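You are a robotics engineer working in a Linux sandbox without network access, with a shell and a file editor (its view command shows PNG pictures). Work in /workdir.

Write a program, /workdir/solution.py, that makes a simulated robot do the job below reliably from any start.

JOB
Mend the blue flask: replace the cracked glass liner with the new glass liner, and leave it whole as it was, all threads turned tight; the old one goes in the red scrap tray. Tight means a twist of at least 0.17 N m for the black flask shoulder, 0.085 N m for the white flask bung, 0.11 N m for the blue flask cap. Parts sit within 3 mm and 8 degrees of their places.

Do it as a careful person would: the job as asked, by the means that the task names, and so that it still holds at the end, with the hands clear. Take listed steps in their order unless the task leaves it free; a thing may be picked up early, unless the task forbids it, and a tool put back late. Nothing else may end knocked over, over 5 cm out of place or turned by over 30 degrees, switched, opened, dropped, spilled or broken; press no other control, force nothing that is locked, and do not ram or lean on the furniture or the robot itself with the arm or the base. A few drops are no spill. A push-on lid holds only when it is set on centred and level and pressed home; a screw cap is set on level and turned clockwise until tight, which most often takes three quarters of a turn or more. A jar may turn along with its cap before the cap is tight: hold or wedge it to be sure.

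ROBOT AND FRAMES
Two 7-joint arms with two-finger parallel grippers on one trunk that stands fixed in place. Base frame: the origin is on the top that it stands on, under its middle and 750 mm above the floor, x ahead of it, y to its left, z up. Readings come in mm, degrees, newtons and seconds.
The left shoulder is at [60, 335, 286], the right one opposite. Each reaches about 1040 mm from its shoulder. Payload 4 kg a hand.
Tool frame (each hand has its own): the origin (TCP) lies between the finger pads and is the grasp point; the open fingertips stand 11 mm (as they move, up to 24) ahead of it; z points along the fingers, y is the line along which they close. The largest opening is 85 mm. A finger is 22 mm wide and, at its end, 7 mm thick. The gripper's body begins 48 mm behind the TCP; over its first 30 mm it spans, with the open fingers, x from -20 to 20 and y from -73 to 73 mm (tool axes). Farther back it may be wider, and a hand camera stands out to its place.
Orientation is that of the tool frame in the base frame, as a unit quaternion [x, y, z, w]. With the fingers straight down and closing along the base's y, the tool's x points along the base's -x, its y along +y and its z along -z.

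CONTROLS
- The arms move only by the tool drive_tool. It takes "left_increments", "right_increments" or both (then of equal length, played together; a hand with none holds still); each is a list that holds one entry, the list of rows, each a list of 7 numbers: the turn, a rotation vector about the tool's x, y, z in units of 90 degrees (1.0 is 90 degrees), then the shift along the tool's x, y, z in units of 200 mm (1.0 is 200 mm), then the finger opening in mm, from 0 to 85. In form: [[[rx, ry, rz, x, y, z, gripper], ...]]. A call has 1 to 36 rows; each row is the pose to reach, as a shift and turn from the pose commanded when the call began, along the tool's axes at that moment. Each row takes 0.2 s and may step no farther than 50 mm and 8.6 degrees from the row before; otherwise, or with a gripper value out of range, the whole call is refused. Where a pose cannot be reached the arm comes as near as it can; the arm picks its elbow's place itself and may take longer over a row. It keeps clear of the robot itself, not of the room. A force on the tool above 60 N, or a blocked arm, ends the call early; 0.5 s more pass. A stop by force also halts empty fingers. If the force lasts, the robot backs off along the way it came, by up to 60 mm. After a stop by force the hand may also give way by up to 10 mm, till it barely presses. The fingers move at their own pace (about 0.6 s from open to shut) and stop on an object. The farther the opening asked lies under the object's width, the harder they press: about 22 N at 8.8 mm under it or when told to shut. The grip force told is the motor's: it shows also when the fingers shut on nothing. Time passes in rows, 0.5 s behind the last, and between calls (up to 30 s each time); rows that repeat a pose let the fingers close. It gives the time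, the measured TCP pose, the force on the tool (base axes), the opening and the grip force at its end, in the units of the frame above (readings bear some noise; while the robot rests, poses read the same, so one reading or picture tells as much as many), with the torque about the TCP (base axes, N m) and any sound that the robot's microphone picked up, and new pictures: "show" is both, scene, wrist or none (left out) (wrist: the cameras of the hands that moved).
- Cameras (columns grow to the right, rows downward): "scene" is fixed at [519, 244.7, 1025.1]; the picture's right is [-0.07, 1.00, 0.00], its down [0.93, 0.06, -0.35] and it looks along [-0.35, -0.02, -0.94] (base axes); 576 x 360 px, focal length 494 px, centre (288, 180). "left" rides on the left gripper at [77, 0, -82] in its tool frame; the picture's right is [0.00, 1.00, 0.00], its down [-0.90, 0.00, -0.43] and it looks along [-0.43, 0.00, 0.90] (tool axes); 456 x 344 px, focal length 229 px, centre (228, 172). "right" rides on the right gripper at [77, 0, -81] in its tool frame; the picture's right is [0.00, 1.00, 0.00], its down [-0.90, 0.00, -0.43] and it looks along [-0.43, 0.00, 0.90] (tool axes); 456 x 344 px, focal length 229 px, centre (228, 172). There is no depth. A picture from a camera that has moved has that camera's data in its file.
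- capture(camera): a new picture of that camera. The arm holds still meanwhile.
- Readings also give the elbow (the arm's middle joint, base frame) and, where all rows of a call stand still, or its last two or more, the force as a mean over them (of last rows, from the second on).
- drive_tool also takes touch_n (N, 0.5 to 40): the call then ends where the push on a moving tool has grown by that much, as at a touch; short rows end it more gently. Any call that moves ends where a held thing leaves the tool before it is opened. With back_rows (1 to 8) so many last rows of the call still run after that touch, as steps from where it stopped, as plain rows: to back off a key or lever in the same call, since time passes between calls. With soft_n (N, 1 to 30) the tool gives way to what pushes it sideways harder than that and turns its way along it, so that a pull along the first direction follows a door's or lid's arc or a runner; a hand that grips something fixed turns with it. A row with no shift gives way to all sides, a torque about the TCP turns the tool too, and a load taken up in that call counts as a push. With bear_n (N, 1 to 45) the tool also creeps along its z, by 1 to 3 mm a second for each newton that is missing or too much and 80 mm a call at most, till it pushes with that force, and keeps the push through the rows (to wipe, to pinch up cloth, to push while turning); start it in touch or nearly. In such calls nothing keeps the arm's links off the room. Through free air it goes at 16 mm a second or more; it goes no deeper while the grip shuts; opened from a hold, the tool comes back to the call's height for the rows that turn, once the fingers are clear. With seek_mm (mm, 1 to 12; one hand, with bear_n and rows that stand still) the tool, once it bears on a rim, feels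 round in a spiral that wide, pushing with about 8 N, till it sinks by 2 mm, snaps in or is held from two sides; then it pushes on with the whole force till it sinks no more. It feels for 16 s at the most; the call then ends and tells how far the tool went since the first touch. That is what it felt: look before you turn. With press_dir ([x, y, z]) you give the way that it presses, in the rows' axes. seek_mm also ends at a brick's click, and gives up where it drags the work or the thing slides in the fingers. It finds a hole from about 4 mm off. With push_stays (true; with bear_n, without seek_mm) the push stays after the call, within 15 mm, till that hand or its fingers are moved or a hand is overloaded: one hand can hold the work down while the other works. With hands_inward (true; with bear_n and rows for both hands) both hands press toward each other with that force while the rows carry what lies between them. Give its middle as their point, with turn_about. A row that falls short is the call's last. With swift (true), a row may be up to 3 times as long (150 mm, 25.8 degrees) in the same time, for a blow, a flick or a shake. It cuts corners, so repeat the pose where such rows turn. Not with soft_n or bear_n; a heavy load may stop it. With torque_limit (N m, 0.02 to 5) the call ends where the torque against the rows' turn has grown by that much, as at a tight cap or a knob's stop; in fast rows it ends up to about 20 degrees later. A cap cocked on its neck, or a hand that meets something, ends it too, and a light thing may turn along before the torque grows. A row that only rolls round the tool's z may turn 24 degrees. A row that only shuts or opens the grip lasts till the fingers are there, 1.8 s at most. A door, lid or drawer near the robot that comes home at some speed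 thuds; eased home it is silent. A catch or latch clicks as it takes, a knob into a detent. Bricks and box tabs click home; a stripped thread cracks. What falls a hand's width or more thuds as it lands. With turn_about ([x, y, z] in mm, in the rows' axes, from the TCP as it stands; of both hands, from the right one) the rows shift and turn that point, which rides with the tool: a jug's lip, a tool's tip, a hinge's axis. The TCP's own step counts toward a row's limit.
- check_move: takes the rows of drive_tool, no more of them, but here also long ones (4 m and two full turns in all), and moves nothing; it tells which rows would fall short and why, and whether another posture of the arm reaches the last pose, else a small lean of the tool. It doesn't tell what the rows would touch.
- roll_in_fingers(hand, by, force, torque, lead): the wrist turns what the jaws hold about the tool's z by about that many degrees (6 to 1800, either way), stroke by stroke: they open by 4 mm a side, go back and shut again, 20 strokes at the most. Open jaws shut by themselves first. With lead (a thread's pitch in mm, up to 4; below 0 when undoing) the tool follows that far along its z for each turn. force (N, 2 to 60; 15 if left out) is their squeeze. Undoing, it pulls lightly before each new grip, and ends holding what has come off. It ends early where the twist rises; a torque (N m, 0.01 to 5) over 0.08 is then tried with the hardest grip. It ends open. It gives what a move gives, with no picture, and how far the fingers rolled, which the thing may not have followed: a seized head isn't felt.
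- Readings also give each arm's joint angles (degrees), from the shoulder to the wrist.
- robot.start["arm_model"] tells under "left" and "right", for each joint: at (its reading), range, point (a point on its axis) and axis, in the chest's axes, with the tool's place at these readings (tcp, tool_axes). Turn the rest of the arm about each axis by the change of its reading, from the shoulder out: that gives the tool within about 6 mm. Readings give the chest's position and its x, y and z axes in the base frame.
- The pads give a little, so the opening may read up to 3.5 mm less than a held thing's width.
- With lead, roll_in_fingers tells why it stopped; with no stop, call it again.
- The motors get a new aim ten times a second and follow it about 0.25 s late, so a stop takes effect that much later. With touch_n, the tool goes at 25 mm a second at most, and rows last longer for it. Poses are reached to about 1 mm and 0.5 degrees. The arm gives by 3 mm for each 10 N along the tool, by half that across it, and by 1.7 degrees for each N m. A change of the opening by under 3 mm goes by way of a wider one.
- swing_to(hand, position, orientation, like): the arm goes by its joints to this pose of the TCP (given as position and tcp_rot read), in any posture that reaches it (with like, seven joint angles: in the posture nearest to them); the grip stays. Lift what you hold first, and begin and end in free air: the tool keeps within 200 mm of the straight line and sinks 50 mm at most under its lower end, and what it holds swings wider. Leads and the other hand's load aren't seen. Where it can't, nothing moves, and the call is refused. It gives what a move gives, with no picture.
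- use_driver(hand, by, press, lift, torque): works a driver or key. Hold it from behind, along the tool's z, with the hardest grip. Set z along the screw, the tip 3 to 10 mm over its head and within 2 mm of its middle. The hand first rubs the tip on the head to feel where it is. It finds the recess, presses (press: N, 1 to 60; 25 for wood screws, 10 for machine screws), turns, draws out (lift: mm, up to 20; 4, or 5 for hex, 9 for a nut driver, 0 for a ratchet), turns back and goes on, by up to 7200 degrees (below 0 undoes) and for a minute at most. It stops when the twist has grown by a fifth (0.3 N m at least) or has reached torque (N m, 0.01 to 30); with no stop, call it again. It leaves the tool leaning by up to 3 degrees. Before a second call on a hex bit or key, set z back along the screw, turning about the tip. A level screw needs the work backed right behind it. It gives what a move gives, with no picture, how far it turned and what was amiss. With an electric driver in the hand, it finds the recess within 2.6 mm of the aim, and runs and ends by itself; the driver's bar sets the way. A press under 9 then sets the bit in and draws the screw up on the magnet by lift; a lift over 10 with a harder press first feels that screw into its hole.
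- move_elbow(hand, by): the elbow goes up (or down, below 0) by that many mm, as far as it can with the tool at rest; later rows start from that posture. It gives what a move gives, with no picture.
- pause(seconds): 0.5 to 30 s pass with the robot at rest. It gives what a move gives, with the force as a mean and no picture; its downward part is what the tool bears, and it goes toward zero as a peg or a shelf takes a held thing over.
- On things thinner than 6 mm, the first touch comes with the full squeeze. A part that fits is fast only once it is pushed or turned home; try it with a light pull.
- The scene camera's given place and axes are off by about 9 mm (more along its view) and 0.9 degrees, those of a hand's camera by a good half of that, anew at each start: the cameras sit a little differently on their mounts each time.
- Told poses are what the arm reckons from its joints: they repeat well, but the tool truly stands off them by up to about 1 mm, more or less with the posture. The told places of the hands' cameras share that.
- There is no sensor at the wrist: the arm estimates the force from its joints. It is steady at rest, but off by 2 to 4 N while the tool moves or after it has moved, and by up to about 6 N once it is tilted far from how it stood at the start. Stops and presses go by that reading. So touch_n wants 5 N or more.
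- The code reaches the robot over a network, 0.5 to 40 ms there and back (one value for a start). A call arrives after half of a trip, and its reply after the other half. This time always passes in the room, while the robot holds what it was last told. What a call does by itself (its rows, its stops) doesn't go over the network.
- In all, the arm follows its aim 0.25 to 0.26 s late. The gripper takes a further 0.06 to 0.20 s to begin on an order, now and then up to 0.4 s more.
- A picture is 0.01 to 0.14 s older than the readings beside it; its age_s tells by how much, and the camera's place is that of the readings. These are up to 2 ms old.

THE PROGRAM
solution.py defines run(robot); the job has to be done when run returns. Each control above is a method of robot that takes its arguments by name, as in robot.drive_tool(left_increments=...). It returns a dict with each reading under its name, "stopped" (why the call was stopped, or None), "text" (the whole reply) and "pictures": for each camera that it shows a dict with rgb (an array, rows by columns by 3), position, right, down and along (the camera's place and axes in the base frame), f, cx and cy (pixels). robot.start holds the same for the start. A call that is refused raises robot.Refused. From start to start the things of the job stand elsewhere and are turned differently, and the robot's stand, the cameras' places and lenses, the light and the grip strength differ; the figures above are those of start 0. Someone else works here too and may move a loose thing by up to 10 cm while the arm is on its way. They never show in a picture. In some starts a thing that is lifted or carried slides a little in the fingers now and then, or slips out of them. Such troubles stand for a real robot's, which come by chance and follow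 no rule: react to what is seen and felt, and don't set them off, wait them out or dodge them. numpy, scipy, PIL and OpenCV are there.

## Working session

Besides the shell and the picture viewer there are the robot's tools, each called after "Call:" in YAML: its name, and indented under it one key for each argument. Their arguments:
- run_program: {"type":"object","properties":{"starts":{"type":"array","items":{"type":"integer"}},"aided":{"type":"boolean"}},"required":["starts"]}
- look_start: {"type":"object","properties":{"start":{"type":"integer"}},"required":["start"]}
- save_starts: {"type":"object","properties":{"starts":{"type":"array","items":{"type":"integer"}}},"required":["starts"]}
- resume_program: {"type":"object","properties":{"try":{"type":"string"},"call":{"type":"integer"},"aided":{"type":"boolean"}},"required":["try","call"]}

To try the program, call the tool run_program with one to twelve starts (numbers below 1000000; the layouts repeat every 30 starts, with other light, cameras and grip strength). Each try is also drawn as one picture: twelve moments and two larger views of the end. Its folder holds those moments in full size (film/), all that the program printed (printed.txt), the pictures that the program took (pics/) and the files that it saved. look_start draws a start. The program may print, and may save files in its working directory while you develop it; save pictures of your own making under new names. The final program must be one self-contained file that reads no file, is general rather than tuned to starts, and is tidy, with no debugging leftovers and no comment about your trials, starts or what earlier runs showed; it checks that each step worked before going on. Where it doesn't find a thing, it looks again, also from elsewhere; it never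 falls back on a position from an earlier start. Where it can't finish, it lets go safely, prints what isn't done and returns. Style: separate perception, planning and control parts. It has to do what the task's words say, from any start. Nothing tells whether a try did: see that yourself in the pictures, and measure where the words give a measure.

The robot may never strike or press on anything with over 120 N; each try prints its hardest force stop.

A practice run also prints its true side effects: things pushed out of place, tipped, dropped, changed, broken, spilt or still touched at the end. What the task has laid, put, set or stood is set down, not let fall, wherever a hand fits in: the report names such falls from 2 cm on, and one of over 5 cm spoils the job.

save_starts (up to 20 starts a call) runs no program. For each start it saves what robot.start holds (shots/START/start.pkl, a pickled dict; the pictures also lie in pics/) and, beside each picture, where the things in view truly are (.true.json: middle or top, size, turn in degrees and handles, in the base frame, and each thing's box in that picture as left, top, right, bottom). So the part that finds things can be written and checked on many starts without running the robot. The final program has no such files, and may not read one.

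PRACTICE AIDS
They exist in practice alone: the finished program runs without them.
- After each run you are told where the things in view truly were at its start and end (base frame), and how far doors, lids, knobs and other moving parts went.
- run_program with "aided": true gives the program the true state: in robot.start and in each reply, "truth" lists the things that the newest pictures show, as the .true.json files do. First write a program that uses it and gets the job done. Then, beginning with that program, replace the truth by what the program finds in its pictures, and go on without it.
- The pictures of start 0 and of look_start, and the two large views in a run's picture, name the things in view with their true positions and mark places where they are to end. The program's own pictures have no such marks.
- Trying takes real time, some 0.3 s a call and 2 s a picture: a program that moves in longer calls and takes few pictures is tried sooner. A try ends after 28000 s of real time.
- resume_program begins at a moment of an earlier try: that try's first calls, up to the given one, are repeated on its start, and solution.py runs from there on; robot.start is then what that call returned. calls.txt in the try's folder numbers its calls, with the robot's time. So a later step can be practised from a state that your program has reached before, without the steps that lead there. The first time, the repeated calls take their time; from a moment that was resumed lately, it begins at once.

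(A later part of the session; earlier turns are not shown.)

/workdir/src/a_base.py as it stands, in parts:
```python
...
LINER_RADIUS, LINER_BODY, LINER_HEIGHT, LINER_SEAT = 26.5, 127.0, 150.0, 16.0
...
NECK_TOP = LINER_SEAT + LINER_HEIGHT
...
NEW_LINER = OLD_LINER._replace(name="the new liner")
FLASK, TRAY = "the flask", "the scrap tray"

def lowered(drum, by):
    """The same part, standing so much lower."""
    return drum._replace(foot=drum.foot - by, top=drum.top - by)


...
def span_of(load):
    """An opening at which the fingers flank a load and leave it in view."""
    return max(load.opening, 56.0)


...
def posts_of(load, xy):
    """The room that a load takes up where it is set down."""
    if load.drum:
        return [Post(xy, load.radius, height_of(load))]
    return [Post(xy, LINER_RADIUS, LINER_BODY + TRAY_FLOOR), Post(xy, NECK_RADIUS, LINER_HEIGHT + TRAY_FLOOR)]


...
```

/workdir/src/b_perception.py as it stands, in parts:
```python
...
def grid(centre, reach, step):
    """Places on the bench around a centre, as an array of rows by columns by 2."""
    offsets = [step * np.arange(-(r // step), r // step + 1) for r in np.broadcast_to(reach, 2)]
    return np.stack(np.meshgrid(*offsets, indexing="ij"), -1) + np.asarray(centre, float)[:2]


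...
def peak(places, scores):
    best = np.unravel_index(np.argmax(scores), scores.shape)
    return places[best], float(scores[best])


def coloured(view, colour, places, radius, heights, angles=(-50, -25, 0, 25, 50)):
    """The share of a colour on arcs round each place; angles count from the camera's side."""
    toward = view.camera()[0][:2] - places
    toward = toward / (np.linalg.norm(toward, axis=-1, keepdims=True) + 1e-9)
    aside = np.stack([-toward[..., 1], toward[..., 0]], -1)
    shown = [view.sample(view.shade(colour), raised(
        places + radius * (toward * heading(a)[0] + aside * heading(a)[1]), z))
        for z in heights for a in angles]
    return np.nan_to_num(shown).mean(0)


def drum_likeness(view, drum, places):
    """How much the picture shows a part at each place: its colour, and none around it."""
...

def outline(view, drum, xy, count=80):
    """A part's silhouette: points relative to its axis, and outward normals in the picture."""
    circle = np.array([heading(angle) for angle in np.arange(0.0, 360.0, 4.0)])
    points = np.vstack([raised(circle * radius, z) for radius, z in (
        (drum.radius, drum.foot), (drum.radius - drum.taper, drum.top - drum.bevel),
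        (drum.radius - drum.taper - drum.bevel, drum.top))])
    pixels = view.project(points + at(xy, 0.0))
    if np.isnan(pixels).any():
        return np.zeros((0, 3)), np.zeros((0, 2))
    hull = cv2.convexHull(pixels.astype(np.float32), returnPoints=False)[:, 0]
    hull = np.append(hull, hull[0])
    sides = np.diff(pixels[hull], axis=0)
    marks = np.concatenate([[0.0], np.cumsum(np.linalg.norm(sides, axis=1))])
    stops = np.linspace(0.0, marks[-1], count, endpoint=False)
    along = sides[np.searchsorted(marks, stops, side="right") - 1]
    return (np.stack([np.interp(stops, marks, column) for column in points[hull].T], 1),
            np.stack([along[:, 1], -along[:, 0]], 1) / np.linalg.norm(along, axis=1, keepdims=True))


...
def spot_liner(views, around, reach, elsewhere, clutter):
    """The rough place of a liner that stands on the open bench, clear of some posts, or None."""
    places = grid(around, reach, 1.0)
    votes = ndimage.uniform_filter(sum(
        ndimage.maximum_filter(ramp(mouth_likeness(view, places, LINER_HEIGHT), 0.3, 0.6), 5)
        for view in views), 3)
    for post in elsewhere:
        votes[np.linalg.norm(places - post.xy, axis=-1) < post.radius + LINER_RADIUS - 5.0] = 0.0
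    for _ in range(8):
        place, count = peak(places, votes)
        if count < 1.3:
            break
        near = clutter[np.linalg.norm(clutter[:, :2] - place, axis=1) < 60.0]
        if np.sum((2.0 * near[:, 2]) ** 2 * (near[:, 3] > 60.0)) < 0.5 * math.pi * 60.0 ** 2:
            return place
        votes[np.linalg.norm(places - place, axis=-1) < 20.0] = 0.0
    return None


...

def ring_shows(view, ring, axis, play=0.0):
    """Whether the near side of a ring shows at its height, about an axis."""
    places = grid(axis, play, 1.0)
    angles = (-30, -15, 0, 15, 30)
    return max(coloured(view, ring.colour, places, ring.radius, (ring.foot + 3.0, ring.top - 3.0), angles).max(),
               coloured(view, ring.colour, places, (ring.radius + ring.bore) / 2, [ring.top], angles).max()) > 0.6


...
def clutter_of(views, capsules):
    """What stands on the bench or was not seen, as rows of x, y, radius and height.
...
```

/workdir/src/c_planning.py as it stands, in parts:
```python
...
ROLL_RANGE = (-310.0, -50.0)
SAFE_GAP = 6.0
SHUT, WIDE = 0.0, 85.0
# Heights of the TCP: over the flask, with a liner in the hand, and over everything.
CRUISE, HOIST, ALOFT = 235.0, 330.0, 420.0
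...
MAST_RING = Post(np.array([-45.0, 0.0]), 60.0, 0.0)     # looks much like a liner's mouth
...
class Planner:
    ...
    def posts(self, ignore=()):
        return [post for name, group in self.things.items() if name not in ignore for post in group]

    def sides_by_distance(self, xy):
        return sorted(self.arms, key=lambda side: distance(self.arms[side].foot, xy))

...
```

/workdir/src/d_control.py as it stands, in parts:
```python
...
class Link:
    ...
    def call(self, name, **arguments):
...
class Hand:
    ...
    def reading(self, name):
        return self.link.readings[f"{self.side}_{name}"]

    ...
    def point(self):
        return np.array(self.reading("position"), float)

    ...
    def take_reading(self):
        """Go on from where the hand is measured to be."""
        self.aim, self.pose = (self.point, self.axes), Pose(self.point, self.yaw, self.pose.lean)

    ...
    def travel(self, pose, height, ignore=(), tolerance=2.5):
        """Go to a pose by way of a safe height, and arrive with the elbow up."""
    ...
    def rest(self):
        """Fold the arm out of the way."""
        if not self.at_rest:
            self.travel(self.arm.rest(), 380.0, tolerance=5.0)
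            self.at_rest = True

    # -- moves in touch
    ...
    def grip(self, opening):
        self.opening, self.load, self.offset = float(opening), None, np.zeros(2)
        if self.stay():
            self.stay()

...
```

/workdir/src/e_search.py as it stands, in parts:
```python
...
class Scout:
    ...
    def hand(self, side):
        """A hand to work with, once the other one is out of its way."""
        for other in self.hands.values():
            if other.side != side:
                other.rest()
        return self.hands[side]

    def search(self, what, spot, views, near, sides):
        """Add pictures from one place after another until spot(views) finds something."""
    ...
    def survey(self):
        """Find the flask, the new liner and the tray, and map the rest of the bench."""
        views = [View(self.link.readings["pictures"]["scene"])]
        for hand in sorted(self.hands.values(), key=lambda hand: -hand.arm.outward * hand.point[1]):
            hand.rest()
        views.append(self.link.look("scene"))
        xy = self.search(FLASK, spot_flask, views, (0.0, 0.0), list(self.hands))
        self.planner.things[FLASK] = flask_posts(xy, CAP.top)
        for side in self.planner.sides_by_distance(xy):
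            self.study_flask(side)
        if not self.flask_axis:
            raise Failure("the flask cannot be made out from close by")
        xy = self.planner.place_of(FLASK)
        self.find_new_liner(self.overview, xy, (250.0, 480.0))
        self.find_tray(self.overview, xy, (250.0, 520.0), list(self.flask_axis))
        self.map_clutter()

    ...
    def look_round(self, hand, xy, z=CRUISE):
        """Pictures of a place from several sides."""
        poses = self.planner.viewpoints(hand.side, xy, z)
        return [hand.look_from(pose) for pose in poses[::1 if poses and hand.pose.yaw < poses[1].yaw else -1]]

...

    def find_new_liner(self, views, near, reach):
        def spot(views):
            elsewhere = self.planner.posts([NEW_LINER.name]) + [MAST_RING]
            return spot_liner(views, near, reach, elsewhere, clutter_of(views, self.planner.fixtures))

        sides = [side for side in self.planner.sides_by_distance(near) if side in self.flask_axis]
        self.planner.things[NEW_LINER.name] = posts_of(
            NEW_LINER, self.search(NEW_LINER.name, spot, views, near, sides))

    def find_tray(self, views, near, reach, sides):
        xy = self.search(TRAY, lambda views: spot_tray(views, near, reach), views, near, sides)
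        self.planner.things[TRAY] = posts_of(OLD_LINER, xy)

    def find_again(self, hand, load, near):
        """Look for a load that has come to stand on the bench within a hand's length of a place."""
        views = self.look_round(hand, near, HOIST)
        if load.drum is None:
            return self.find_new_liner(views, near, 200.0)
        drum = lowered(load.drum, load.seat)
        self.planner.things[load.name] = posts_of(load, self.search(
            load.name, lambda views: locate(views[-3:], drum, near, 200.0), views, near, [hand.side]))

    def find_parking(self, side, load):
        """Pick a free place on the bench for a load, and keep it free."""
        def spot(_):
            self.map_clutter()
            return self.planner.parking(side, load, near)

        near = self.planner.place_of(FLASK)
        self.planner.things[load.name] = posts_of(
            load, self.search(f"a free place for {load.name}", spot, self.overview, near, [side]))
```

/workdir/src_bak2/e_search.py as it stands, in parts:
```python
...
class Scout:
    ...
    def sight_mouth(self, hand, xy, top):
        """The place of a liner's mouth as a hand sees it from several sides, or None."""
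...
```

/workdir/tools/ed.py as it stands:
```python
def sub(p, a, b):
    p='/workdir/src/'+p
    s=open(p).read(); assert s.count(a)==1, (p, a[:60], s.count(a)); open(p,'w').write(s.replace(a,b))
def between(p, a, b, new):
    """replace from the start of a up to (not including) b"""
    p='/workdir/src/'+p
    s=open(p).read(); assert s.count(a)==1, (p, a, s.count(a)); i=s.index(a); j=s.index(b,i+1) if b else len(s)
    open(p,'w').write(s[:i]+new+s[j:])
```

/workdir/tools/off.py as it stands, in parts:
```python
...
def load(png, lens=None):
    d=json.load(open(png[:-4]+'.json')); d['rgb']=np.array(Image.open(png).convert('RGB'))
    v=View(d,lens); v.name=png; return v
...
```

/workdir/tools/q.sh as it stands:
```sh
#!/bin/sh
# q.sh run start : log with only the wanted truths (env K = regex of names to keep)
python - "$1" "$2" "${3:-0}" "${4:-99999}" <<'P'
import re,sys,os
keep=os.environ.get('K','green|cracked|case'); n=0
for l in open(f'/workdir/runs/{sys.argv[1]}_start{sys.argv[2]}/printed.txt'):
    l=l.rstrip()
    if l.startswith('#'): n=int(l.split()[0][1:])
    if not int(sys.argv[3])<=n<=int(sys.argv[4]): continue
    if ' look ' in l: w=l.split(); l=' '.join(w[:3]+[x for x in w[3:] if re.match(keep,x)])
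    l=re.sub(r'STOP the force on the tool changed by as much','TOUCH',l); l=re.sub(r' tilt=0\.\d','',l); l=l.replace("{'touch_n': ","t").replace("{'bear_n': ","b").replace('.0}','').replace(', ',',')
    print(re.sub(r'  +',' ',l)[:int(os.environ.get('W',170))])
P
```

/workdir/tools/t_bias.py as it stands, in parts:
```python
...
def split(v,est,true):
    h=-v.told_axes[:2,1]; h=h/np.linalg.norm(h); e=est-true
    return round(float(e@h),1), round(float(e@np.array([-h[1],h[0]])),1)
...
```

```bash
cd /workdir && K='shoulder|case|cap|orange|yellow|cracked' W=200 tools/q.sh 059 22 84 150;  K='shoulder|case|cap|orange|yellow|cracked' W=200 tools/q.sh 059 13 86 112
```

```text
#84 [200.7] r n=2 p=[175.1,-100.9,176.4] yaw=-117 F=[-1.3,0.1,-0.5] w=80.5
#85 [202.3] r n=1 p=[175.1,-100.8,176.5] yaw=-117 F=[-1.4,-0.3,-0.5] w=60.0
#86 [203.0] r n=1 p=[175.1,-100.8,176.5] yaw=-117 F=[-1.2,-0.3,-0.3] w=60.0
#87 [204.5] r n=4 b5 p=[175.1,-100.5,176.5] yaw=-77 F=[-0.9,0.9,6.6] w=60.0
#88 [207.6] r n=13 p=[175.4,-102.8,213.5] yaw=-116 F=[-0.9,-0.9,-1.0] w=60.0
#89 look right shoulder:[176,-103,188]y-119t1 cap:[175,-103,213]y-119t1 cracked:[175,-101,91]y-79t0 case:[175,-101,69]y-79t0
RESULT lifted case:[175,-101,69]t0
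#90 [208.6] r n=2 p=[175.1,-103.0,214.8] yaw=-117 F=[-0.5,-0.4,-2.1] w=60.0
#91 [209.5] r n=2 p=[175.3,-102.5,215.0] yaw=-117 F=[-0.8,-0.8,-1.6] w=60.0
#92 [212.4] r n=12 t6 p=[174.9,-102.1,179.8] yaw=-117 F=[0.2,-0.2,-0.7] w=60.0
RESULT first 179.8 [-0.1 -0.6]
#93 [214.5] r n=8 p=[174.6,-100.9,215.1] yaw=-117 F=[-0.2,-1.0,-1.5] w=60.0
#94 [217.4] r n=12 t6 p=[174.5,-101.1,179.4] yaw=-117 F=[1.0,0.5,0.3] w=60.0
RESULT first 179.4 [-0.5 0.4]
#95 [219.5] r n=8 p=[174.1,-102.0,215.0] yaw=-117 F=[-0.5,-0.9,-1.9] w=60.0
#96 [222.4] r n=12 t6 p=[174.2,-102.1,179.0] yaw=-117 F=[0.5,-0.1,-0.3] w=60.0
RESULT first 179.0 [-0.8 -0.6]
#97 [224.6] r n=8 p=[174.0,-100.3,215.0] yaw=-117 F=[1.7,-1.0,-0.9] w=60.0
#98 [225.5] r n=2 p=[174.7,-101.3,214.6] yaw=-117 F=[1.7,-0.5,-1.4] w=60.0
#99 [228.4] r n=12 t6 p=[174.6,-101.4,179.3] yaw=-117 F=[0.8,0.3,-0.6] w=60.0
RESULT first 179.3 [-0.4 0.1]
#100 [230.5] r n=8 p=[175.0,-101.3,214.7] yaw=-117 F=[-1.3,0.6,-1.7] w=60.0
#101 [233.4] r n=12 t6 p=[174.9,-101.3,179.5] yaw=-117 F=[0.0,-0.8,0.2] w=60.0
RESULT first 179.5 [-0.1 0.2]
#102 [235.5] r n=8 p=[174.8,-102.3,215.0] yaw=-117 F=[0.1,-0.4,-0.9] w=60.0
#103 [238.4] r n=12 t6 p=[174.6,-102.0,179.4] yaw=-117 F=[-0.4,0.6,-0.7] w=60.0
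RESULT first 179.4 [-0.4 -0.5]
#104 [240.5] r n=8 p=[176.5,-101.7,214.7] yaw=-117 F=[0.0,-1.3,-1.3] w=60.0
#105 [241.4] r n=2 p=[175.6,-101.1,215.5] yaw=-117 F=[-1.1,-1.0,-2.0] w=60.0
#106 [244.3] r n=12 t6 p=[175.3,-101.4,179.7] yaw=-117 F=[-1.4,-1.0,0.2] w=60.0
RESULT first 179.7 [0.3 0.1]
#107 [246.5] r n=8 p=[175.4,-101.3,215.2] yaw=-116 F=[-1.3,-0.3,0.1] w=60.0
#108 [249.4] r n=12 t6 p=[175.4,-101.5,180.0] yaw=-116 F=[-0.4,0.5,-0.6] w=60.0
RESULT first 180.0 [ 0.4 -0. ]
#109 [251.5] r n=8 p=[175.6,-102.0,215.0] yaw=-116 F=[-0.8,0.4,-1.1] w=60.0
#110 [254.6] r n=12 t6 p=[175.2,-102.3,181.7] yaw=-116 F=[-0.3,0.0,0.9] w=60.0 TOUCH
RESULT first 181.7 [ 0.2 -0.8]
#111 [256.0] r n=1 p=[175.2,-102.3,181.7] yaw=-116 F=[0.6,0.2,0.8] w=69.9
#112 [257.5] r n=1 p=[175.0,-102.1,181.8] yaw=-116 F=[0.1,0.5,0.6] w=60.0
#113 [258.4] r n=2 p=[175.5,-101.6,184.3] yaw=-116 F=[-1.2,0.1,-2.5] w=60.0
#114 [259.5] r n=2 t6 p=[175.0,-101.8,181.8] yaw=-116 F=[-0.5,-0.4,1.8] w=60.0 TOUCH
RESULT reopen 0 181.8 [ 0. -0.3]
#115 [260.9] r n=1 p=[175.4,-102.1,181.8] yaw=-116 F=[0.2,-1.1,0.3] w=69.9
#116 [262.4] r n=1 p=[175.3,-101.9,182.0] yaw=-116 F=[-0.8,-0.6,0.6] w=60.0
#117 [263.3] r n=2 p=[176.6,-102.3,184.5] yaw=-117 F=[-0.4,-1.5,-2.1] w=60.0
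#118 [264.4] r n=2 t6 p=[176.5,-101.7,182.1] yaw=-117 F=[0.0,-1.1,-0.2] w=60.0 TOUCH
RESULT reopen 1 182.1 [ 1.5 -0.2]
#119 [265.9] r n=1 p=[176.5,-101.7,182.1] yaw=-116 F=[0.5,-1.2,-0.4] w=69.9
#120 [267.5] r n=1 p=[176.3,-101.5,182.3] yaw=-116 F=[0.3,-1.1,0.5] w=60.0
#121 [268.4] r n=2 p=[175.2,-102.1,184.4] yaw=-117 F=[-0.4,-0.1,-1.5] w=60.0
#122 [269.6] r n=2 t6 p=[175.2,-101.5,182.1] yaw=-117 F=[0.1,1.6,0.7] w=60.0 TOUCH
RESULT reopen 2 182.1 [ 0.2 -0. ]
#123 [270.5] r n=2 p=[175.7,-102.5,184.4] yaw=-117 F=[0.5,1.0,-4.2] w=60.0
#124 [271.4] r n=2 p=[176.2,-102.0,184.8] yaw=-117 F=[0.0,-0.6,-5.0] w=60.0
#125 [272.6] r n=2 t6 p=[176.2,-101.1,182.4] yaw=-117 F=[-1.0,-1.1,-0.5] w=60.0 TOUCH
RESULT hop 0 182.4 [1.2 0.4]
#126 [273.5] r n=2 p=[174.9,-102.2,184.0] yaw=-117 F=[-0.2,-0.6,-1.8] w=60.0
#127 [274.7] r n=2 t6 p=[175.5,-101.2,182.0] yaw=-116 F=[0.1,0.0,-0.3] w=60.0 TOUCH
RESULT hop 1 182.0 [0.5 0.3]
#128 [275.6] r n=2 p=[175.3,-103.4,184.2] yaw=-116 F=[-1.0,-0.2,-3.9] w=60.0
#129 [276.5] r n=2 p=[177.2,-102.1,185.6] yaw=-116 F=[0.1,-0.7,-0.8] w=60.0
#130 [277.4] r n=2 p=[176.6,-102.6,185.3] yaw=-117 F=[-0.3,-0.6,-0.5] w=60.0
#131 [278.9] r n=2 t6 p=[176.2,-101.3,182.2] yaw=-117 F=[0.0,0.7,0.5] w=60.0 TOUCH
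RESULT hop 2 182.2 [1.2 0.2]
#132 [281.0] r n=8 p=[176.2,-101.2,181.9] yaw=-116 F=[-1.5,0.1,9.9] w=60.0
RESULT twist 0 181.9 [1.2 0.3]
#133 [283.1] r n=8 p=[176.2,-101.4,181.8] yaw=-116 F=[-1.8,-0.6,8.9] w=60.0
RESULT twist 1 181.8 [1.2 0.1]
#134 [285.2] r n=8 p=[176.4,-101.1,181.4] yaw=-116 F=[-3.6,0.5,9.9] w=59.6
RESULT twist 2 181.4 [1.4 0.4]
#135 [286.1] r n=2 p=[176.4,-101.1,181.5] yaw=-116 F=[-3.6,0.4,10.1] w=59.6
#136 [287.2] r n=3 p=[176.4,-101.1,181.4] yaw=-116 F=[-3.7,0.1,10.2] w=59.6
#137 [288.1] r n=2 p=[175.7,-103.2,184.3] yaw=-116 F=[-0.1,1.4,-1.8] w=59.6
#138 [289.2] r n=3 p=[175.8,-103.1,184.3] yaw=-116 F=[-0.2,1.4,-1.8] w=59.6
RESULT arm [24. 1.] [-3.5 -1.3 12. ]
#139 [290.1] r n=2 p=[177.0,-103.2,185.0] yaw=-116 F=[-0.6,-0.4,-0.6] w=59.6
#140 [291.1] r n=2 p=[176.2,-102.3,184.9] yaw=-116 F=[0.5,0.0,-0.3] w=59.6
#141 [292.2] r n=2 t6 p=[176.1,-101.6,181.8] yaw=-116 F=[-1.2,0.7,1.7] w=59.6 TOUCH
RESULT guided 0 181.8 [ 1.1 -0.1]
#142 [293.1] r n=2 p=[177.3,-100.8,181.7] yaw=-116 F=[-2.8,-0.5,10.9] w=59.6
#143 [294.3] r n=3 p=[177.3,-100.8,181.7] yaw=-116 F=[-2.9,-0.6,11.3] w=59.6
#144 [295.2] r n=2 p=[177.0,-102.7,184.5] yaw=-116 F=[-0.2,-0.1,-0.6] w=59.6
#145 [296.3] r n=3 p=[177.0,-102.7,184.5] yaw=-116 F=[0.0,0.3,-0.8] w=59.6
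RESULT arm [23. -2.] [-2.9 -0.9 12.1]
#146 [297.2] r n=2 p=[177.0,-102.7,184.5] yaw=-116 F=[0.2,0.6,-0.7] w=59.6
#147 [298.1] r n=2 p=[177.4,-101.9,185.2] yaw=-116 F=[-1.0,0.4,-0.5] w=59.6
#148 [299.3] r n=2 t6 p=[177.0,-101.2,181.6] yaw=-116 F=[-0.5,0.0,0.5] w=59.6 TOUCH
RESULT guided 1 181.6 [2. 0.3]
#149 [300.2] r n=2 p=[177.6,-101.9,181.8] yaw=-117 F=[-2.0,2.2,6.0] w=59.6
#150 [301.3] r n=3 p=[177.6,-101.9,181.8] yaw=-117 F=[-2.1,2.3,6.2] w=59.6
#86 [210.1] l n=1 p=[174.1,-50.0,177.0] yaw=-254 F=[0.4,-0.8,-0.3] w=60.0
#87 [211.7] l n=4 b5 p=[173.7,-50.3,177.1] yaw=-214 F=[1.4,-0.4,4.0] w=60.0
#88 [214.8] l n=13 p=[173.3,-49.9,212.8] yaw=-253 F=[1.0,-0.9,-1.3] w=60.0
#89 look left shoulder:[173,-50,186]y-121t0 cap:[173,-50,211]y-121t0 cracked:[174,-51,91]y-86t0 case:[174,-51,69]y-86t0
RESULT lifted case:[174,-51,69]t0
#90 [215.8] l n=2 p=[173.2,-49.7,214.7] yaw=-253 F=[0.3,-0.8,-1.5] w=60.0
#91 [218.7] l n=12 t6 p=[173.8,-49.8,179.1] yaw=-253 F=[1.3,-0.7,-0.3] w=60.0
RESULT first 179.1 [-0.2 0.5]
#92 [220.8] l n=8 p=[173.4,-49.9,214.8] yaw=-253 F=[0.7,-0.5,-1.7] w=60.0
#93 [224.1] l n=12 t6 p=[173.4,-50.1,182.5] yaw=-253 F=[1.2,-0.6,0.8] w=60.0 TOUCH
RESULT first 182.5 [-0.6 0.2]
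#94 [225.0] l n=2 p=[173.7,-50.3,182.0] yaw=-253 F=[2.0,-0.3,6.5] w=60.0
#95 [226.1] l n=3 p=[173.6,-50.3,182.0] yaw=-253 F=[1.6,-0.1,6.5] w=60.0
#96 [227.0] l n=2 p=[173.6,-50.4,185.0] yaw=-253 F=[0.0,-0.6,-1.6] w=60.0
#97 [228.1] l n=3 p=[173.5,-50.3,185.0] yaw=-253 F=[0.2,-1.0,-1.3] w=60.0
RESULT arm [ 1. -17.] [1.4 0.9 7.8]
#98 [229.1] l n=2 p=[173.5,-50.3,185.0] yaw=-253 F=[0.4,-0.9,-1.1] w=60.0
#99 [230.0] l n=2 t6 p=[173.1,-50.6,179.3] yaw=-253 F=[1.9,0.0,0.8] w=60.0
RESULT guided 0 179.3 [-0.9 -0.3]
#100 [232.1] l n=8 p=[173.3,-49.8,214.1] yaw=-253 F=[0.2,-0.7,-1.6] w=60.0
#101 [235.0] l n=12 t6 p=[173.6,-49.7,178.9] yaw=-253 F=[0.0,-1.9,-1.4] w=60.0
RESULT first 178.9 [-0.4 0.6]
#102 [237.1] l n=8 p=[174.2,-49.6,214.9] yaw=-253 F=[0.2,-0.5,-0.9] w=60.0
#103 [240.1] l n=12 t6 p=[174.0,-49.9,179.0] yaw=-253 F=[1.1,-0.7,-0.7] w=60.0
RESULT first 179.0 [0. 0.4]
#104 [242.2] l n=8 p=[173.2,-50.9,214.7] yaw=-253 F=[1.3,-0.3,-1.8] w=60.0
#105 [244.6] l n=12 t6 p=[173.2,-50.5,193.7] yaw=-253 F=[0.5,-0.6,-0.5] w=60.0 TOUCH
RESULT first 193.7 [-0.8 -0.2]
#106 [245.9] l n=1 p=[173.2,-50.5,193.5] yaw=-253 F=[-0.4,-0.9,0.1] w=70.8
#107 [247.6] l n=1 p=[173.4,-50.4,193.7] yaw=-253 F=[0.3,-0.5,-0.7] w=60.0
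#108 [248.5] l n=2 p=[174.0,-51.8,193.2] yaw=-254 F=[-0.4,2.7,19.5] w=60.0
#109 [249.4] l n=2 t6 p=[174.4,-52.0,188.8] yaw=-254 F=[1.3,2.4,21.3] w=59.6
RESULT reopen 0 188.8 [ 0.4 -1.7]
#110 [250.8] l n=1 p=[174.5,-52.1,188.9] yaw=-254 F=[0.7,-0.7,-0.2] w=70.4
#111 [252.2] l n=1 p=[174.7,-52.1,189.1] yaw=-254 F=[1.5,-0.6,0.9] w=59.6
#112 [253.1] l n=2 p=[174.3,-51.8,189.0] yaw=-253 F=[3.5,-1.2,8.9] w=59.6
```

```bash
cd /workdir && python - <<'P'
import json,glob
seen={}
for f in glob.glob('runs/*/pics/*.true.json')+glob.glob('shots/*/pics/*.true.json')+glob.glob('start*/pics/*.true.json'):
    d=json.load(open(f)); d=d if isinstance(d,list) else d.get('things',[])
    for t in d:
        if any(k in t['name'] for k in ('bung','ring','seal','liner','flask')) and t['name'] not in seen:
            seen[t['name']]=1; print(f,{k:t[k] for k in t if k!='box'})
P
grep -l bung runs/*/printed.txt | head; grep -h -o "bung:[^ ]*" runs/*/printed.txt | sort | uniq -c | sort -rn | head
```

```text
shots/3/pics/000_scene.true.json {'name': 'new glass liner', 'centre': [282.0, -441.0, 75.0], 'size': [53.0, 53.0, 150.0], 'yaw': -116.0, 'tilt': 0, 'foot_top_z': [0.0, 150.0]}
shots/3/pics/000_scene.true.json {'name': 'black flask shoulder', 'centre': [175.0, -200.0, 146.0], 'size': [64.0, 64.0, 52.0], 'yaw': -90.0, 'tilt': 0, 'foot_top_z': [120.0, 173.0]}
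shots/3/pics/000_scene.true.json {'name': 'blue flask cap', 'centre': [175.0, -200.0, 171.0], 'size': [60.0, 60.0, 48.0], 'yaw': -90.0, 'tilt': 0, 'foot_top_z': [147.0, 195.0]}
shots/3/pics/000_scene.true.json {'name': 'flask leaflet', 'centre': [477.0, -283.0, 133.0], 'size': [420.0, 193.0, 265.0], 'yaw': -92.0, 'tilt': 0, 'foot_top_z': [0.0, 265.0]}
shots/3/pics/000_scene.true.json {'name': 'blue flask case', 'centre': [175.0, -200.0, 69.0], 'size': [60.0, 60.0, 122.0], 'yaw': -90.0, 'tilt': 0, 'foot_top_z': [8.0, 130.0]}
runs/009_start9/printed.txt
runs/010_start9/printed.txt
runs/011_start9/printed.txt
runs/012_start9/printed.txt
```

```bash
cd /workdir && grep -h bung runs/0{09,10,11,12}_start9/printed.txt | cut -c1-400 | head -5; ls; ls runs/059_start22/film; python - <<'P'
from PIL import Image
im=Image.open('start0/pics/000_scene.png'); print(im.size)
P
ls *.png notes* 2>/dev/null | head -40
```

```text
       white flask bung [176.0, -53.0, 172.0] [38.0, 38.0, 30.0] 90.0 1 [157.0, 188.0]
       white flask bung [175.0, -51.0, 173.0] [38.0, 38.0, 30.0] -111.0 0 [158.0, 188.0]
       white flask bung [175.0, -51.0, 174.0] [38.0, 38.0, 30.0] -111.0 0 [158.0, 189.0]
       white flask bung [175.0, -51.0, 175.0] [38.0, 38.0, 30.0] 50.0 0 [160.0, 190.0]
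       white flask bung [176.0, -51.0, 176.0] [38.0, 38.0, 30.0] -149.0 1 [160.0, 191.0]
exp
pics
runs
shots
solution.py
src
src_bak1
src_bak2
start0
tools
view
00_0s.png
01_23s.png
02_46s.png
03_73s.png
04_106s.png
05_129s.png
06_166s.png
07_197s.png
08_246s.png
09_303s.png
10_356s.png
11_437s.png
(576, 360)
```

```bash
cd /workdir && grep -n "w=0.0\|w=0.[0-9]\|left the tool\|slipped\|slid" runs/0{4[0-9],5[0-9]}_start*/printed.txt | grep -v "w=0.[0-9] *$" | cut -c1-260 | head -20; grep -n "w=3[23]\.[0-9]" runs/048_start0/printed.txt | cut -c1-150 | head -30
```

```text
runs/043_start8/printed.txt:43:#41 [323.4] l n=1  p=[173.7, 650.9, 191.9] yaw=-110 tilt=0.0 F=[-1.1, 1.0, 1.2] w=18.5 STOP the held thing left the tool; the comman 
runs/051_start8/printed.txt:20:#19 [291.1] l n=2  p=[175.0, 647.5, 178.2] yaw=-110 tilt=0.2 F=[-1.4, 1.6, -1.5] w=34.0 STOP the held thing left the tool; the comman 
runs/051_start8/printed.txt:54:#50 [326.5] l n=1  p=[174.8, 648.3, 194.6] yaw=-110 tilt=0.1 F=[0.2, 1.6, 1.5] w=34.4 STOP the held thing left the tool; the comman 
runs/052_start8/printed.txt:25:#24 [294.0] l n=2  p=[175.5, 649.5, 191.2] yaw=-110 tilt=0.1 F=[-2.1, 1.2, 0.9] w=37.6 STOP the held thing left the tool; the comman 
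runs/052_start8/printed.txt:36:#34 [305.9] l n=4  p=[175.6, 648.1, 177.7] yaw=-110 tilt=0.2 F=[-1.3, 1.5, -0.5] w=48.3 STOP the held thing left the tool; the comman 
runs/052_start8/printed.txt:43:#41 [310.1] l n=2  p=[175.2, 648.7, 197.4] yaw=-110 tilt=0.1 F=[-0.6, 2.2, 0.0] w=38.4 STOP the held thing left the tool; the comman 
runs/052_start8/printed.txt:52:#49 [319.7] l n=4  p=[175.7, 648.9, 177.9] yaw=-110 tilt=0.1 F=[-1.2, 1.8, 0.1] w=38.0 STOP the held thing left the tool; the comman 
runs/053_start8/printed.txt:23:#22 [292.7] l n=1  p=[175.2, 648.3, 200.8] yaw=-110 tilt=0.0 F=[-1.2, 0.8, 0.4] w=0.0 STOP the held thing left the tool; the comman 
runs/054_start8/printed.txt:37:#30 [295.9] l n=1  p=[178.7, 657.0, 189.2] yaw=-110 tilt=22.2 F=[-0.9, 0.7, -0.5] w=42.4 STOP the held thing left the tool; the comman 
runs/054_start8/printed.txt:44:#35 [298.6] l n=1  p=[178.4, 658.2, 201.4] yaw=-110 tilt=22.1 F=[-0.2, -0.3, 0.0] w=33.6 STOP the held thing left the tool; the comman 
runs/055_start0/printed.txt:132:#122 [269.0] r n=2  p=[174.1, 348.1, 191.1] yaw=-120 tilt=0.1 F=[0.1, 1.1, -0.8] w=35.1 STOP the held thing left the tool; the comman 
runs/055_start0/printed.txt:176:Looking again: the new liner slipped out of the fingers.
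runs/055_start13/printed.txt:149:#137 [318.1] r n=2  p=[171.1, -50.9, 191.0] yaw=-112 tilt=0.4 F=[0.9, -2.0, -0.3] w=34.8 STOP the held thing left the tool; the comman 
runs/055_start8/printed.txt:142:#131 [276.6] l n=2  p=[176.4, 649.5, 191.5] yaw=-110 tilt=0.2 F=[-0.6, 1.2, 0.8] w=35.3 STOP the held thing left the tool; the comman 
130:#125 [280.0] l n=1  p=[174.6, 349.2, 167.3] yaw=-171 tilt=24.1 F=[1.2, 0.4, 0.4] w=33.9  
131:#126 [283.5] l n=15  p=[175.0, 350.0, 331.0] yaw=-170 tilt=24.1 F=[0.7, 0.6, 0.7] w=33.9  
132:#127 [288.5] l n=22  p=[151.7, 46.6, 206.4] yaw=-152 tilt=24.3 F=[0.8, 1.0, -0.5] w=33.9  
133:#128 [292.0] l n=14 {'touch_n': 7.0} p=[150.7, 47.1, 155.5] yaw=-152 tilt=24.3 F=[-0.4, -0.5, 1.1] w=33.9 STOP the force on the tool changed by as
154:#147 [327.8] l n=1  p=[202.3, 462.6, 150.6] yaw=-137 tilt=24.1 F=[1.8, 1.7, -0.6] w=33.3  
155:#148 [329.1] l n=4  p=[202.5, 463.1, 180.9] yaw=-137 tilt=24.1 F=[1.3, 0.7, -0.7] w=33.3  
156:#149 [334.1] l n=22  p=[175.2, 349.7, 329.5] yaw=-171 tilt=23.9 F=[0.9, 0.2, 0.6] w=32.7  
158:#151 [336.4] l n=9  p=[175.0, 349.4, 291.0] yaw=-171 tilt=23.9 F=[2.0, 0.6, 0.7] w=32.7  
159:#152 [339.5] l n=33 {'touch_n': 7.0} p=[175.1, 349.0, 248.8] yaw=-171 tilt=24.0 F=[0.3, 1.1, 0.5] w=32.7 STOP the force on the tool changed by as 
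160:#153 [340.4] l n=2  p=[174.7, 350.0, 252.6] yaw=-171 tilt=23.9 F=[-0.5, 1.1, -1.1] w=32.7  
161:#154 [341.9] l n=36 {'touch_n': 7.0} p=[174.4, 350.1, 249.0] yaw=-171 tilt=24.0 F=[-0.5, 1.1, 0.4] w=32.7 STOP the force on the tool changed by as
163:#155 [343.0] l n=3  p=[175.1, 349.6, 254.3] yaw=-170 tilt=24.0 F=[-1.4, 0.6, -0.1] w=32.7  
164:#156 [343.9] l n=2  p=[177.0, 349.6, 253.6] yaw=-170 tilt=24.0 F=[-1.5, 0.4, -0.4] w=32.7  
165:#157 [349.1] l n=23 {'touch_n': 7.0} p=[176.2, 349.7, 169.1] yaw=-170 tilt=24.1 F=[-1.5, 1.5, 2.3] w=32.7 STOP the force on the tool changed by as
166:#158 [350.0] l n=2  p=[176.5, 349.4, 173.3] yaw=-171 tilt=24.0 F=[-2.8, 1.5, 0.6] w=32.7  
167:#159 [351.4] l n=6 {'touch_n': 7.0} p=[176.5, 349.7, 169.3] yaw=-171 tilt=23.9 F=[-2.6, 1.3, 3.2] w=32.7 STOP the force on the tool changed by as 
```

```bash
cd /workdir && python - <<'P'
import json,glob
import numpy as np
rows=[]
for s in range(30):
    try: d=json.load(open(f'shots/{s}/pics/000_scene.true.json'))
    except Exception as e: print(s,'none'); continue
    d=d if isinstance(d,list) else d['things']
    g={t['name']:t for t in d}
    for c in ('left','right'):
        e=json.load(open(f'shots/{s}/pics/000_{c}.true.json')); e=e if isinstance(e,list) else e['things']
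        for t in e: g.setdefault(t['name'],t)
    f=lambda n:(g[n].get('centre') or g[n].get('top'))[:2] if n in g else None
    print(s,'flask',f('blue flask cap') or f('blue flask case'),'liner',f('new glass liner'),'tray',f('scrap tray') or f('red scrap tray'),'leaflet',f('flask leaflet'))
P
```

```text
0 flask [175.0, 350.0] liner [202.0, 464.0] tray [153.0, 47.0] leaflet None
1 flask [125.0, 50.0] liner [76.0, -71.0] tray [250.0, 355.0] leaflet [391.0, -32.0]
2 flask [175.0, -100.0] liner [298.0, -289.0] tray [119.0, 154.0] leaflet [468.0, -111.0]
3 flask [175.0, -200.0] liner [282.0, -441.0] tray [225.0, 83.0] leaflet [477.0, -283.0]
4 flask [175.0, 350.0] liner [237.0, 519.0] tray [257.0, 94.0] leaflet None
5 flask [175.0, -200.0] liner [279.0, -484.0] tray None leaflet [478.0, -88.0]
6 flask [125.0, 50.0] liner [60.0, -207.0] tray [239.0, 333.0] leaflet [471.0, 49.0]
7 flask [175.0, -100.0] liner [313.0, -210.0] tray [233.0, 151.0] leaflet [513.0, 5.0]
8 flask [175.0, 650.0] liner [58.0, 685.0] tray [270.0, 355.0] leaflet [-104.0, 533.0]
9 flask [175.0, -50.0] liner [113.0, 182.0] tray [256.0, -294.0] leaflet None
10 flask [175.0, -100.0] liner [280.0, -276.0] tray [273.0, 212.0] leaflet [500.0, -170.0]
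11 flask [175.0, -100.0] liner [268.0, -238.0] tray [191.0, 103.0] leaflet [463.0, -118.0]
12 flask [175.0, 50.0] liner [183.0, -84.0] tray [216.0, 249.0] leaflet [473.0, 161.0]
13 flask [175.0, -50.0] liner [273.0, -43.0] tray [249.0, 138.0] leaflet [485.0, 18.0]
14 flask [175.0, -100.0] liner [98.0, -224.0] tray [174.0, 122.0] leaflet [426.0, -77.0]
15 flask [175.0, -100.0] liner [259.0, -111.0] tray [145.0, 129.0] leaflet [435.0, 21.0]
16 flask [175.0, -200.0] liner [169.0, -334.0] tray None leaflet [458.0, -183.0]
17 flask [175.0, 350.0] liner [308.0, 428.0] tray [227.0, 129.0] leaflet None
18 flask [175.0, 650.0] liner [60.0, 584.0] tray [219.0, 431.0] leaflet [-107.0, 697.0]
19 flask [175.0, -200.0] liner [146.0, -118.0] tray [178.0, 60.0] leaflet [442.0, -258.0]
20 flask [175.0, -300.0] liner [56.0, -545.0] tray [174.0, -104.0] leaflet [451.0, -307.0]
21 flask [175.0, -200.0] liner [293.0, -365.0] tray [166.0, 108.0] leaflet [508.0, -164.0]
22 flask [175.0, -100.0] liner [223.0, -239.0] tray [215.0, 142.0] leaflet [481.0, -115.0]
23 flask [175.0, -200.0] liner [298.0, -244.0] tray [171.0, 117.0] leaflet [511.0, -174.0]
24 flask [175.0, 350.0] liner [238.0, 526.0] tray [180.0, 58.0] leaflet None
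25 flask [175.0, -200.0] liner [205.0, -431.0] tray [204.0, 118.0] leaflet [450.0, -281.0]
26 flask [175.0, 650.0] liner [94.0, 620.0] tray [223.0, 370.0] leaflet [-59.0, 731.0]
27 flask [175.0, -100.0] liner [316.0, -321.0] tray [159.0, 146.0] leaflet [517.0, -116.0]
28 flask [175.0, 0.0] liner [227.0, -150.0] tray [182.0, 181.0] leaflet [484.0, -61.0]
29 flask [175.0, 0.0] liner [232.0, -264.0] tray [209.0, 212.0] leaflet [475.0, 27.0]
```

```bash
cd /workdir && cp -r src src_bak3 && cat tools/ed.py && cat > /tmp/p1.py <<'P'
from ed import sub, between
A,B,C,D,E,F=['src/'+n+'.py' for n in 'a_base b_perception c_planning d_control e_search f_job'.split()]
sub(A,'FLASK, TRAY = "the flask", "the scrap tray"','FLASK, TRAY, BENCH = "the flask", "the scrap tray", "the bench"')
# perception
sub(B,'''def outline(view, drum, xy, count=80):''','''def spot_drum(views, drum, around, reach, elsewhere=()):
    """The rough place of a coloured part, clear of some posts, or None."""
    places = grid(around, reach, 3.0)
    likeness = sum(drum_likeness(view, drum, places) for view in views)
    place, likeness = peak(places, likeness * clear_of(places, elsewhere, drum.radius - 5.0))
    return place if likeness > 0.6 else None


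def outline(view, drum, xy, count=80):''')
sub(B,'''def coloured(view,''','''def clear_of(places, posts, gap):
    return np.all([np.linalg.norm(places - post.xy, axis=-1) >= post.radius + gap for post in posts], 0)


def coloured(view,''')
sub(B,'''    for post in elsewhere:
        votes[np.linalg.norm(places - post.xy, axis=-1) < post.radius + LINER_RADIUS - 5.0] = 0.0
''','''    votes *= clear_of(places, elsewhere, LINER_RADIUS - 5.0)
''')
sub(B,'''def ring_shows(view''','''def on_flask(views, load, axis):
    """Whether a load rests in or on the flask, in its seat or caught above it."""
    if load.drum is None:
        return sight_mouth(views, NECK_TOP, axis) is not None
    return any(spot_drum(views, lowered(load.drum, -rise), axis, 9.0) is not None for rise in (0, 6, 12, 18, 24))


def ring_shows(view''')
# planning
sub(C,'''SAFE_GAP = 6.0
''','''REST_JOINTS = [-45.0, -5.0, 0.0, 85.0, 0.0, 100.0, 0.0]
SAFE_GAP = 6.0
''')
# control
sub(D,'''        """Fold the arm out of the way."""
        if not self.at_rest:
            self.travel(self.arm.rest(), 380.0, tolerance=5.0)
            self.at_rest = True
''','''        """Fold the arm out of the way, in the posture that the planner counts on."""
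        if self.at_rest:
            return
        self.travel(self.arm.rest(), 380.0, tolerance=5.0)
        if np.abs(np.subtract(self.reading("joint angles"), REST_JOINTS)).max() > 25.0:
            with suppress(Failure):
                self.link.call("swing_to", hand=self.side, position=self.point.tolist(),
                               orientation=list(self.reading("tcp_rot")), like=REST_JOINTS)
            self.take_reading()
        self.at_rest = True
''')
# search
sub(E,'self.find_new_liner(self.overview, xy, (250.0, 480.0))','self.find_liner(NEW_LINER, self.overview, xy, (250.0, 480.0))')
between(E,'    def find_new_liner(','    def find_tray(','''    def find_liner(self, load, views, near, reach):
        def spot(views):
            elsewhere = self.planner.posts([load.name]) + [MAST_RING]
            return spot_liner(views, near, reach, elsewhere, clutter_of(views, self.planner.fixtures))

        sides = [side for side in self.planner.sides_by_distance(near) if side in self.flask_axis]
        self.planner.things[load.name] = posts_of(load, self.search(load.name, spot, views, near, sides))

''')
between(E,'    def find_again(','    def find_parking(','''    def find_again(self, hand, load, near):
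        """Look for a load that has come to stand somewhere on the bench, beginning near a place."""
        def spot(views):
            return spot_drum(views, lowered(load.drum, load.seat), near, 300.0, flask)

        hand.grip(span_of(load))
        views, flask = self.look_round(hand, near, HOIST), self.planner.things[FLASK][1:]
        if load.drum is None:
            return self.find_liner(load, views, near, 300.0)
        self.planner.things[load.name] = posts_of(load, self.search(load.name, spot, views, near, [hand.side]))

''')
P
PYTHONPATH=tools python /tmp/p1.py; sed -n '/def find_liner/,/def find_parking/p' src/e_search.py
```

```text
def sub(p, a, b):
    p='/workdir/src/'+p
    s=open(p).read(); assert s.count(a)==1, (p, a[:60], s.count(a)); open(p,'w').write(s.replace(a,b))
def between(p, a, b, new):
    """replace from the start of a up to (not including) b"""
    p='/workdir/src/'+p
    s=open(p).read(); assert s.count(a)==1, (p, a, s.count(a)); i=s.index(a); j=s.index(b,i+1) if b else len(s)
    open(p,'w').write(s[:i]+new+s[j:])Traceback (most recent call last):
  File "/tmp/p1.py", line 3, in <module>
    sub(A,'FLASK, TRAY = "the flask", "the scrap tray"','FLASK, TRAY, BENCH = "the flask", "the scrap tray", "the bench"')
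    ~~~^^^^^^^^^^^^^^^^^^^^^^^^^^^^^^^^^^^^^^^^^^^^^^^^^^^^^^^^^^^^^^^^^^^^^^^^^^^^^^^^^^^^^^^^^^^^^^^^^^^^^^^^^^^^^^^^^^^
  File "/workdir/tools/ed.py", line 3, in sub
    s=open(p).read(); assert s.count(a)==1, (p, a[:60], s.count(a)); open(p,'w').write(s.replace(a,b))
      ~~~~^^^
FileNotFoundError: [Errno 2] No such file or directory: '/workdir/src/src/a_base.py'
```

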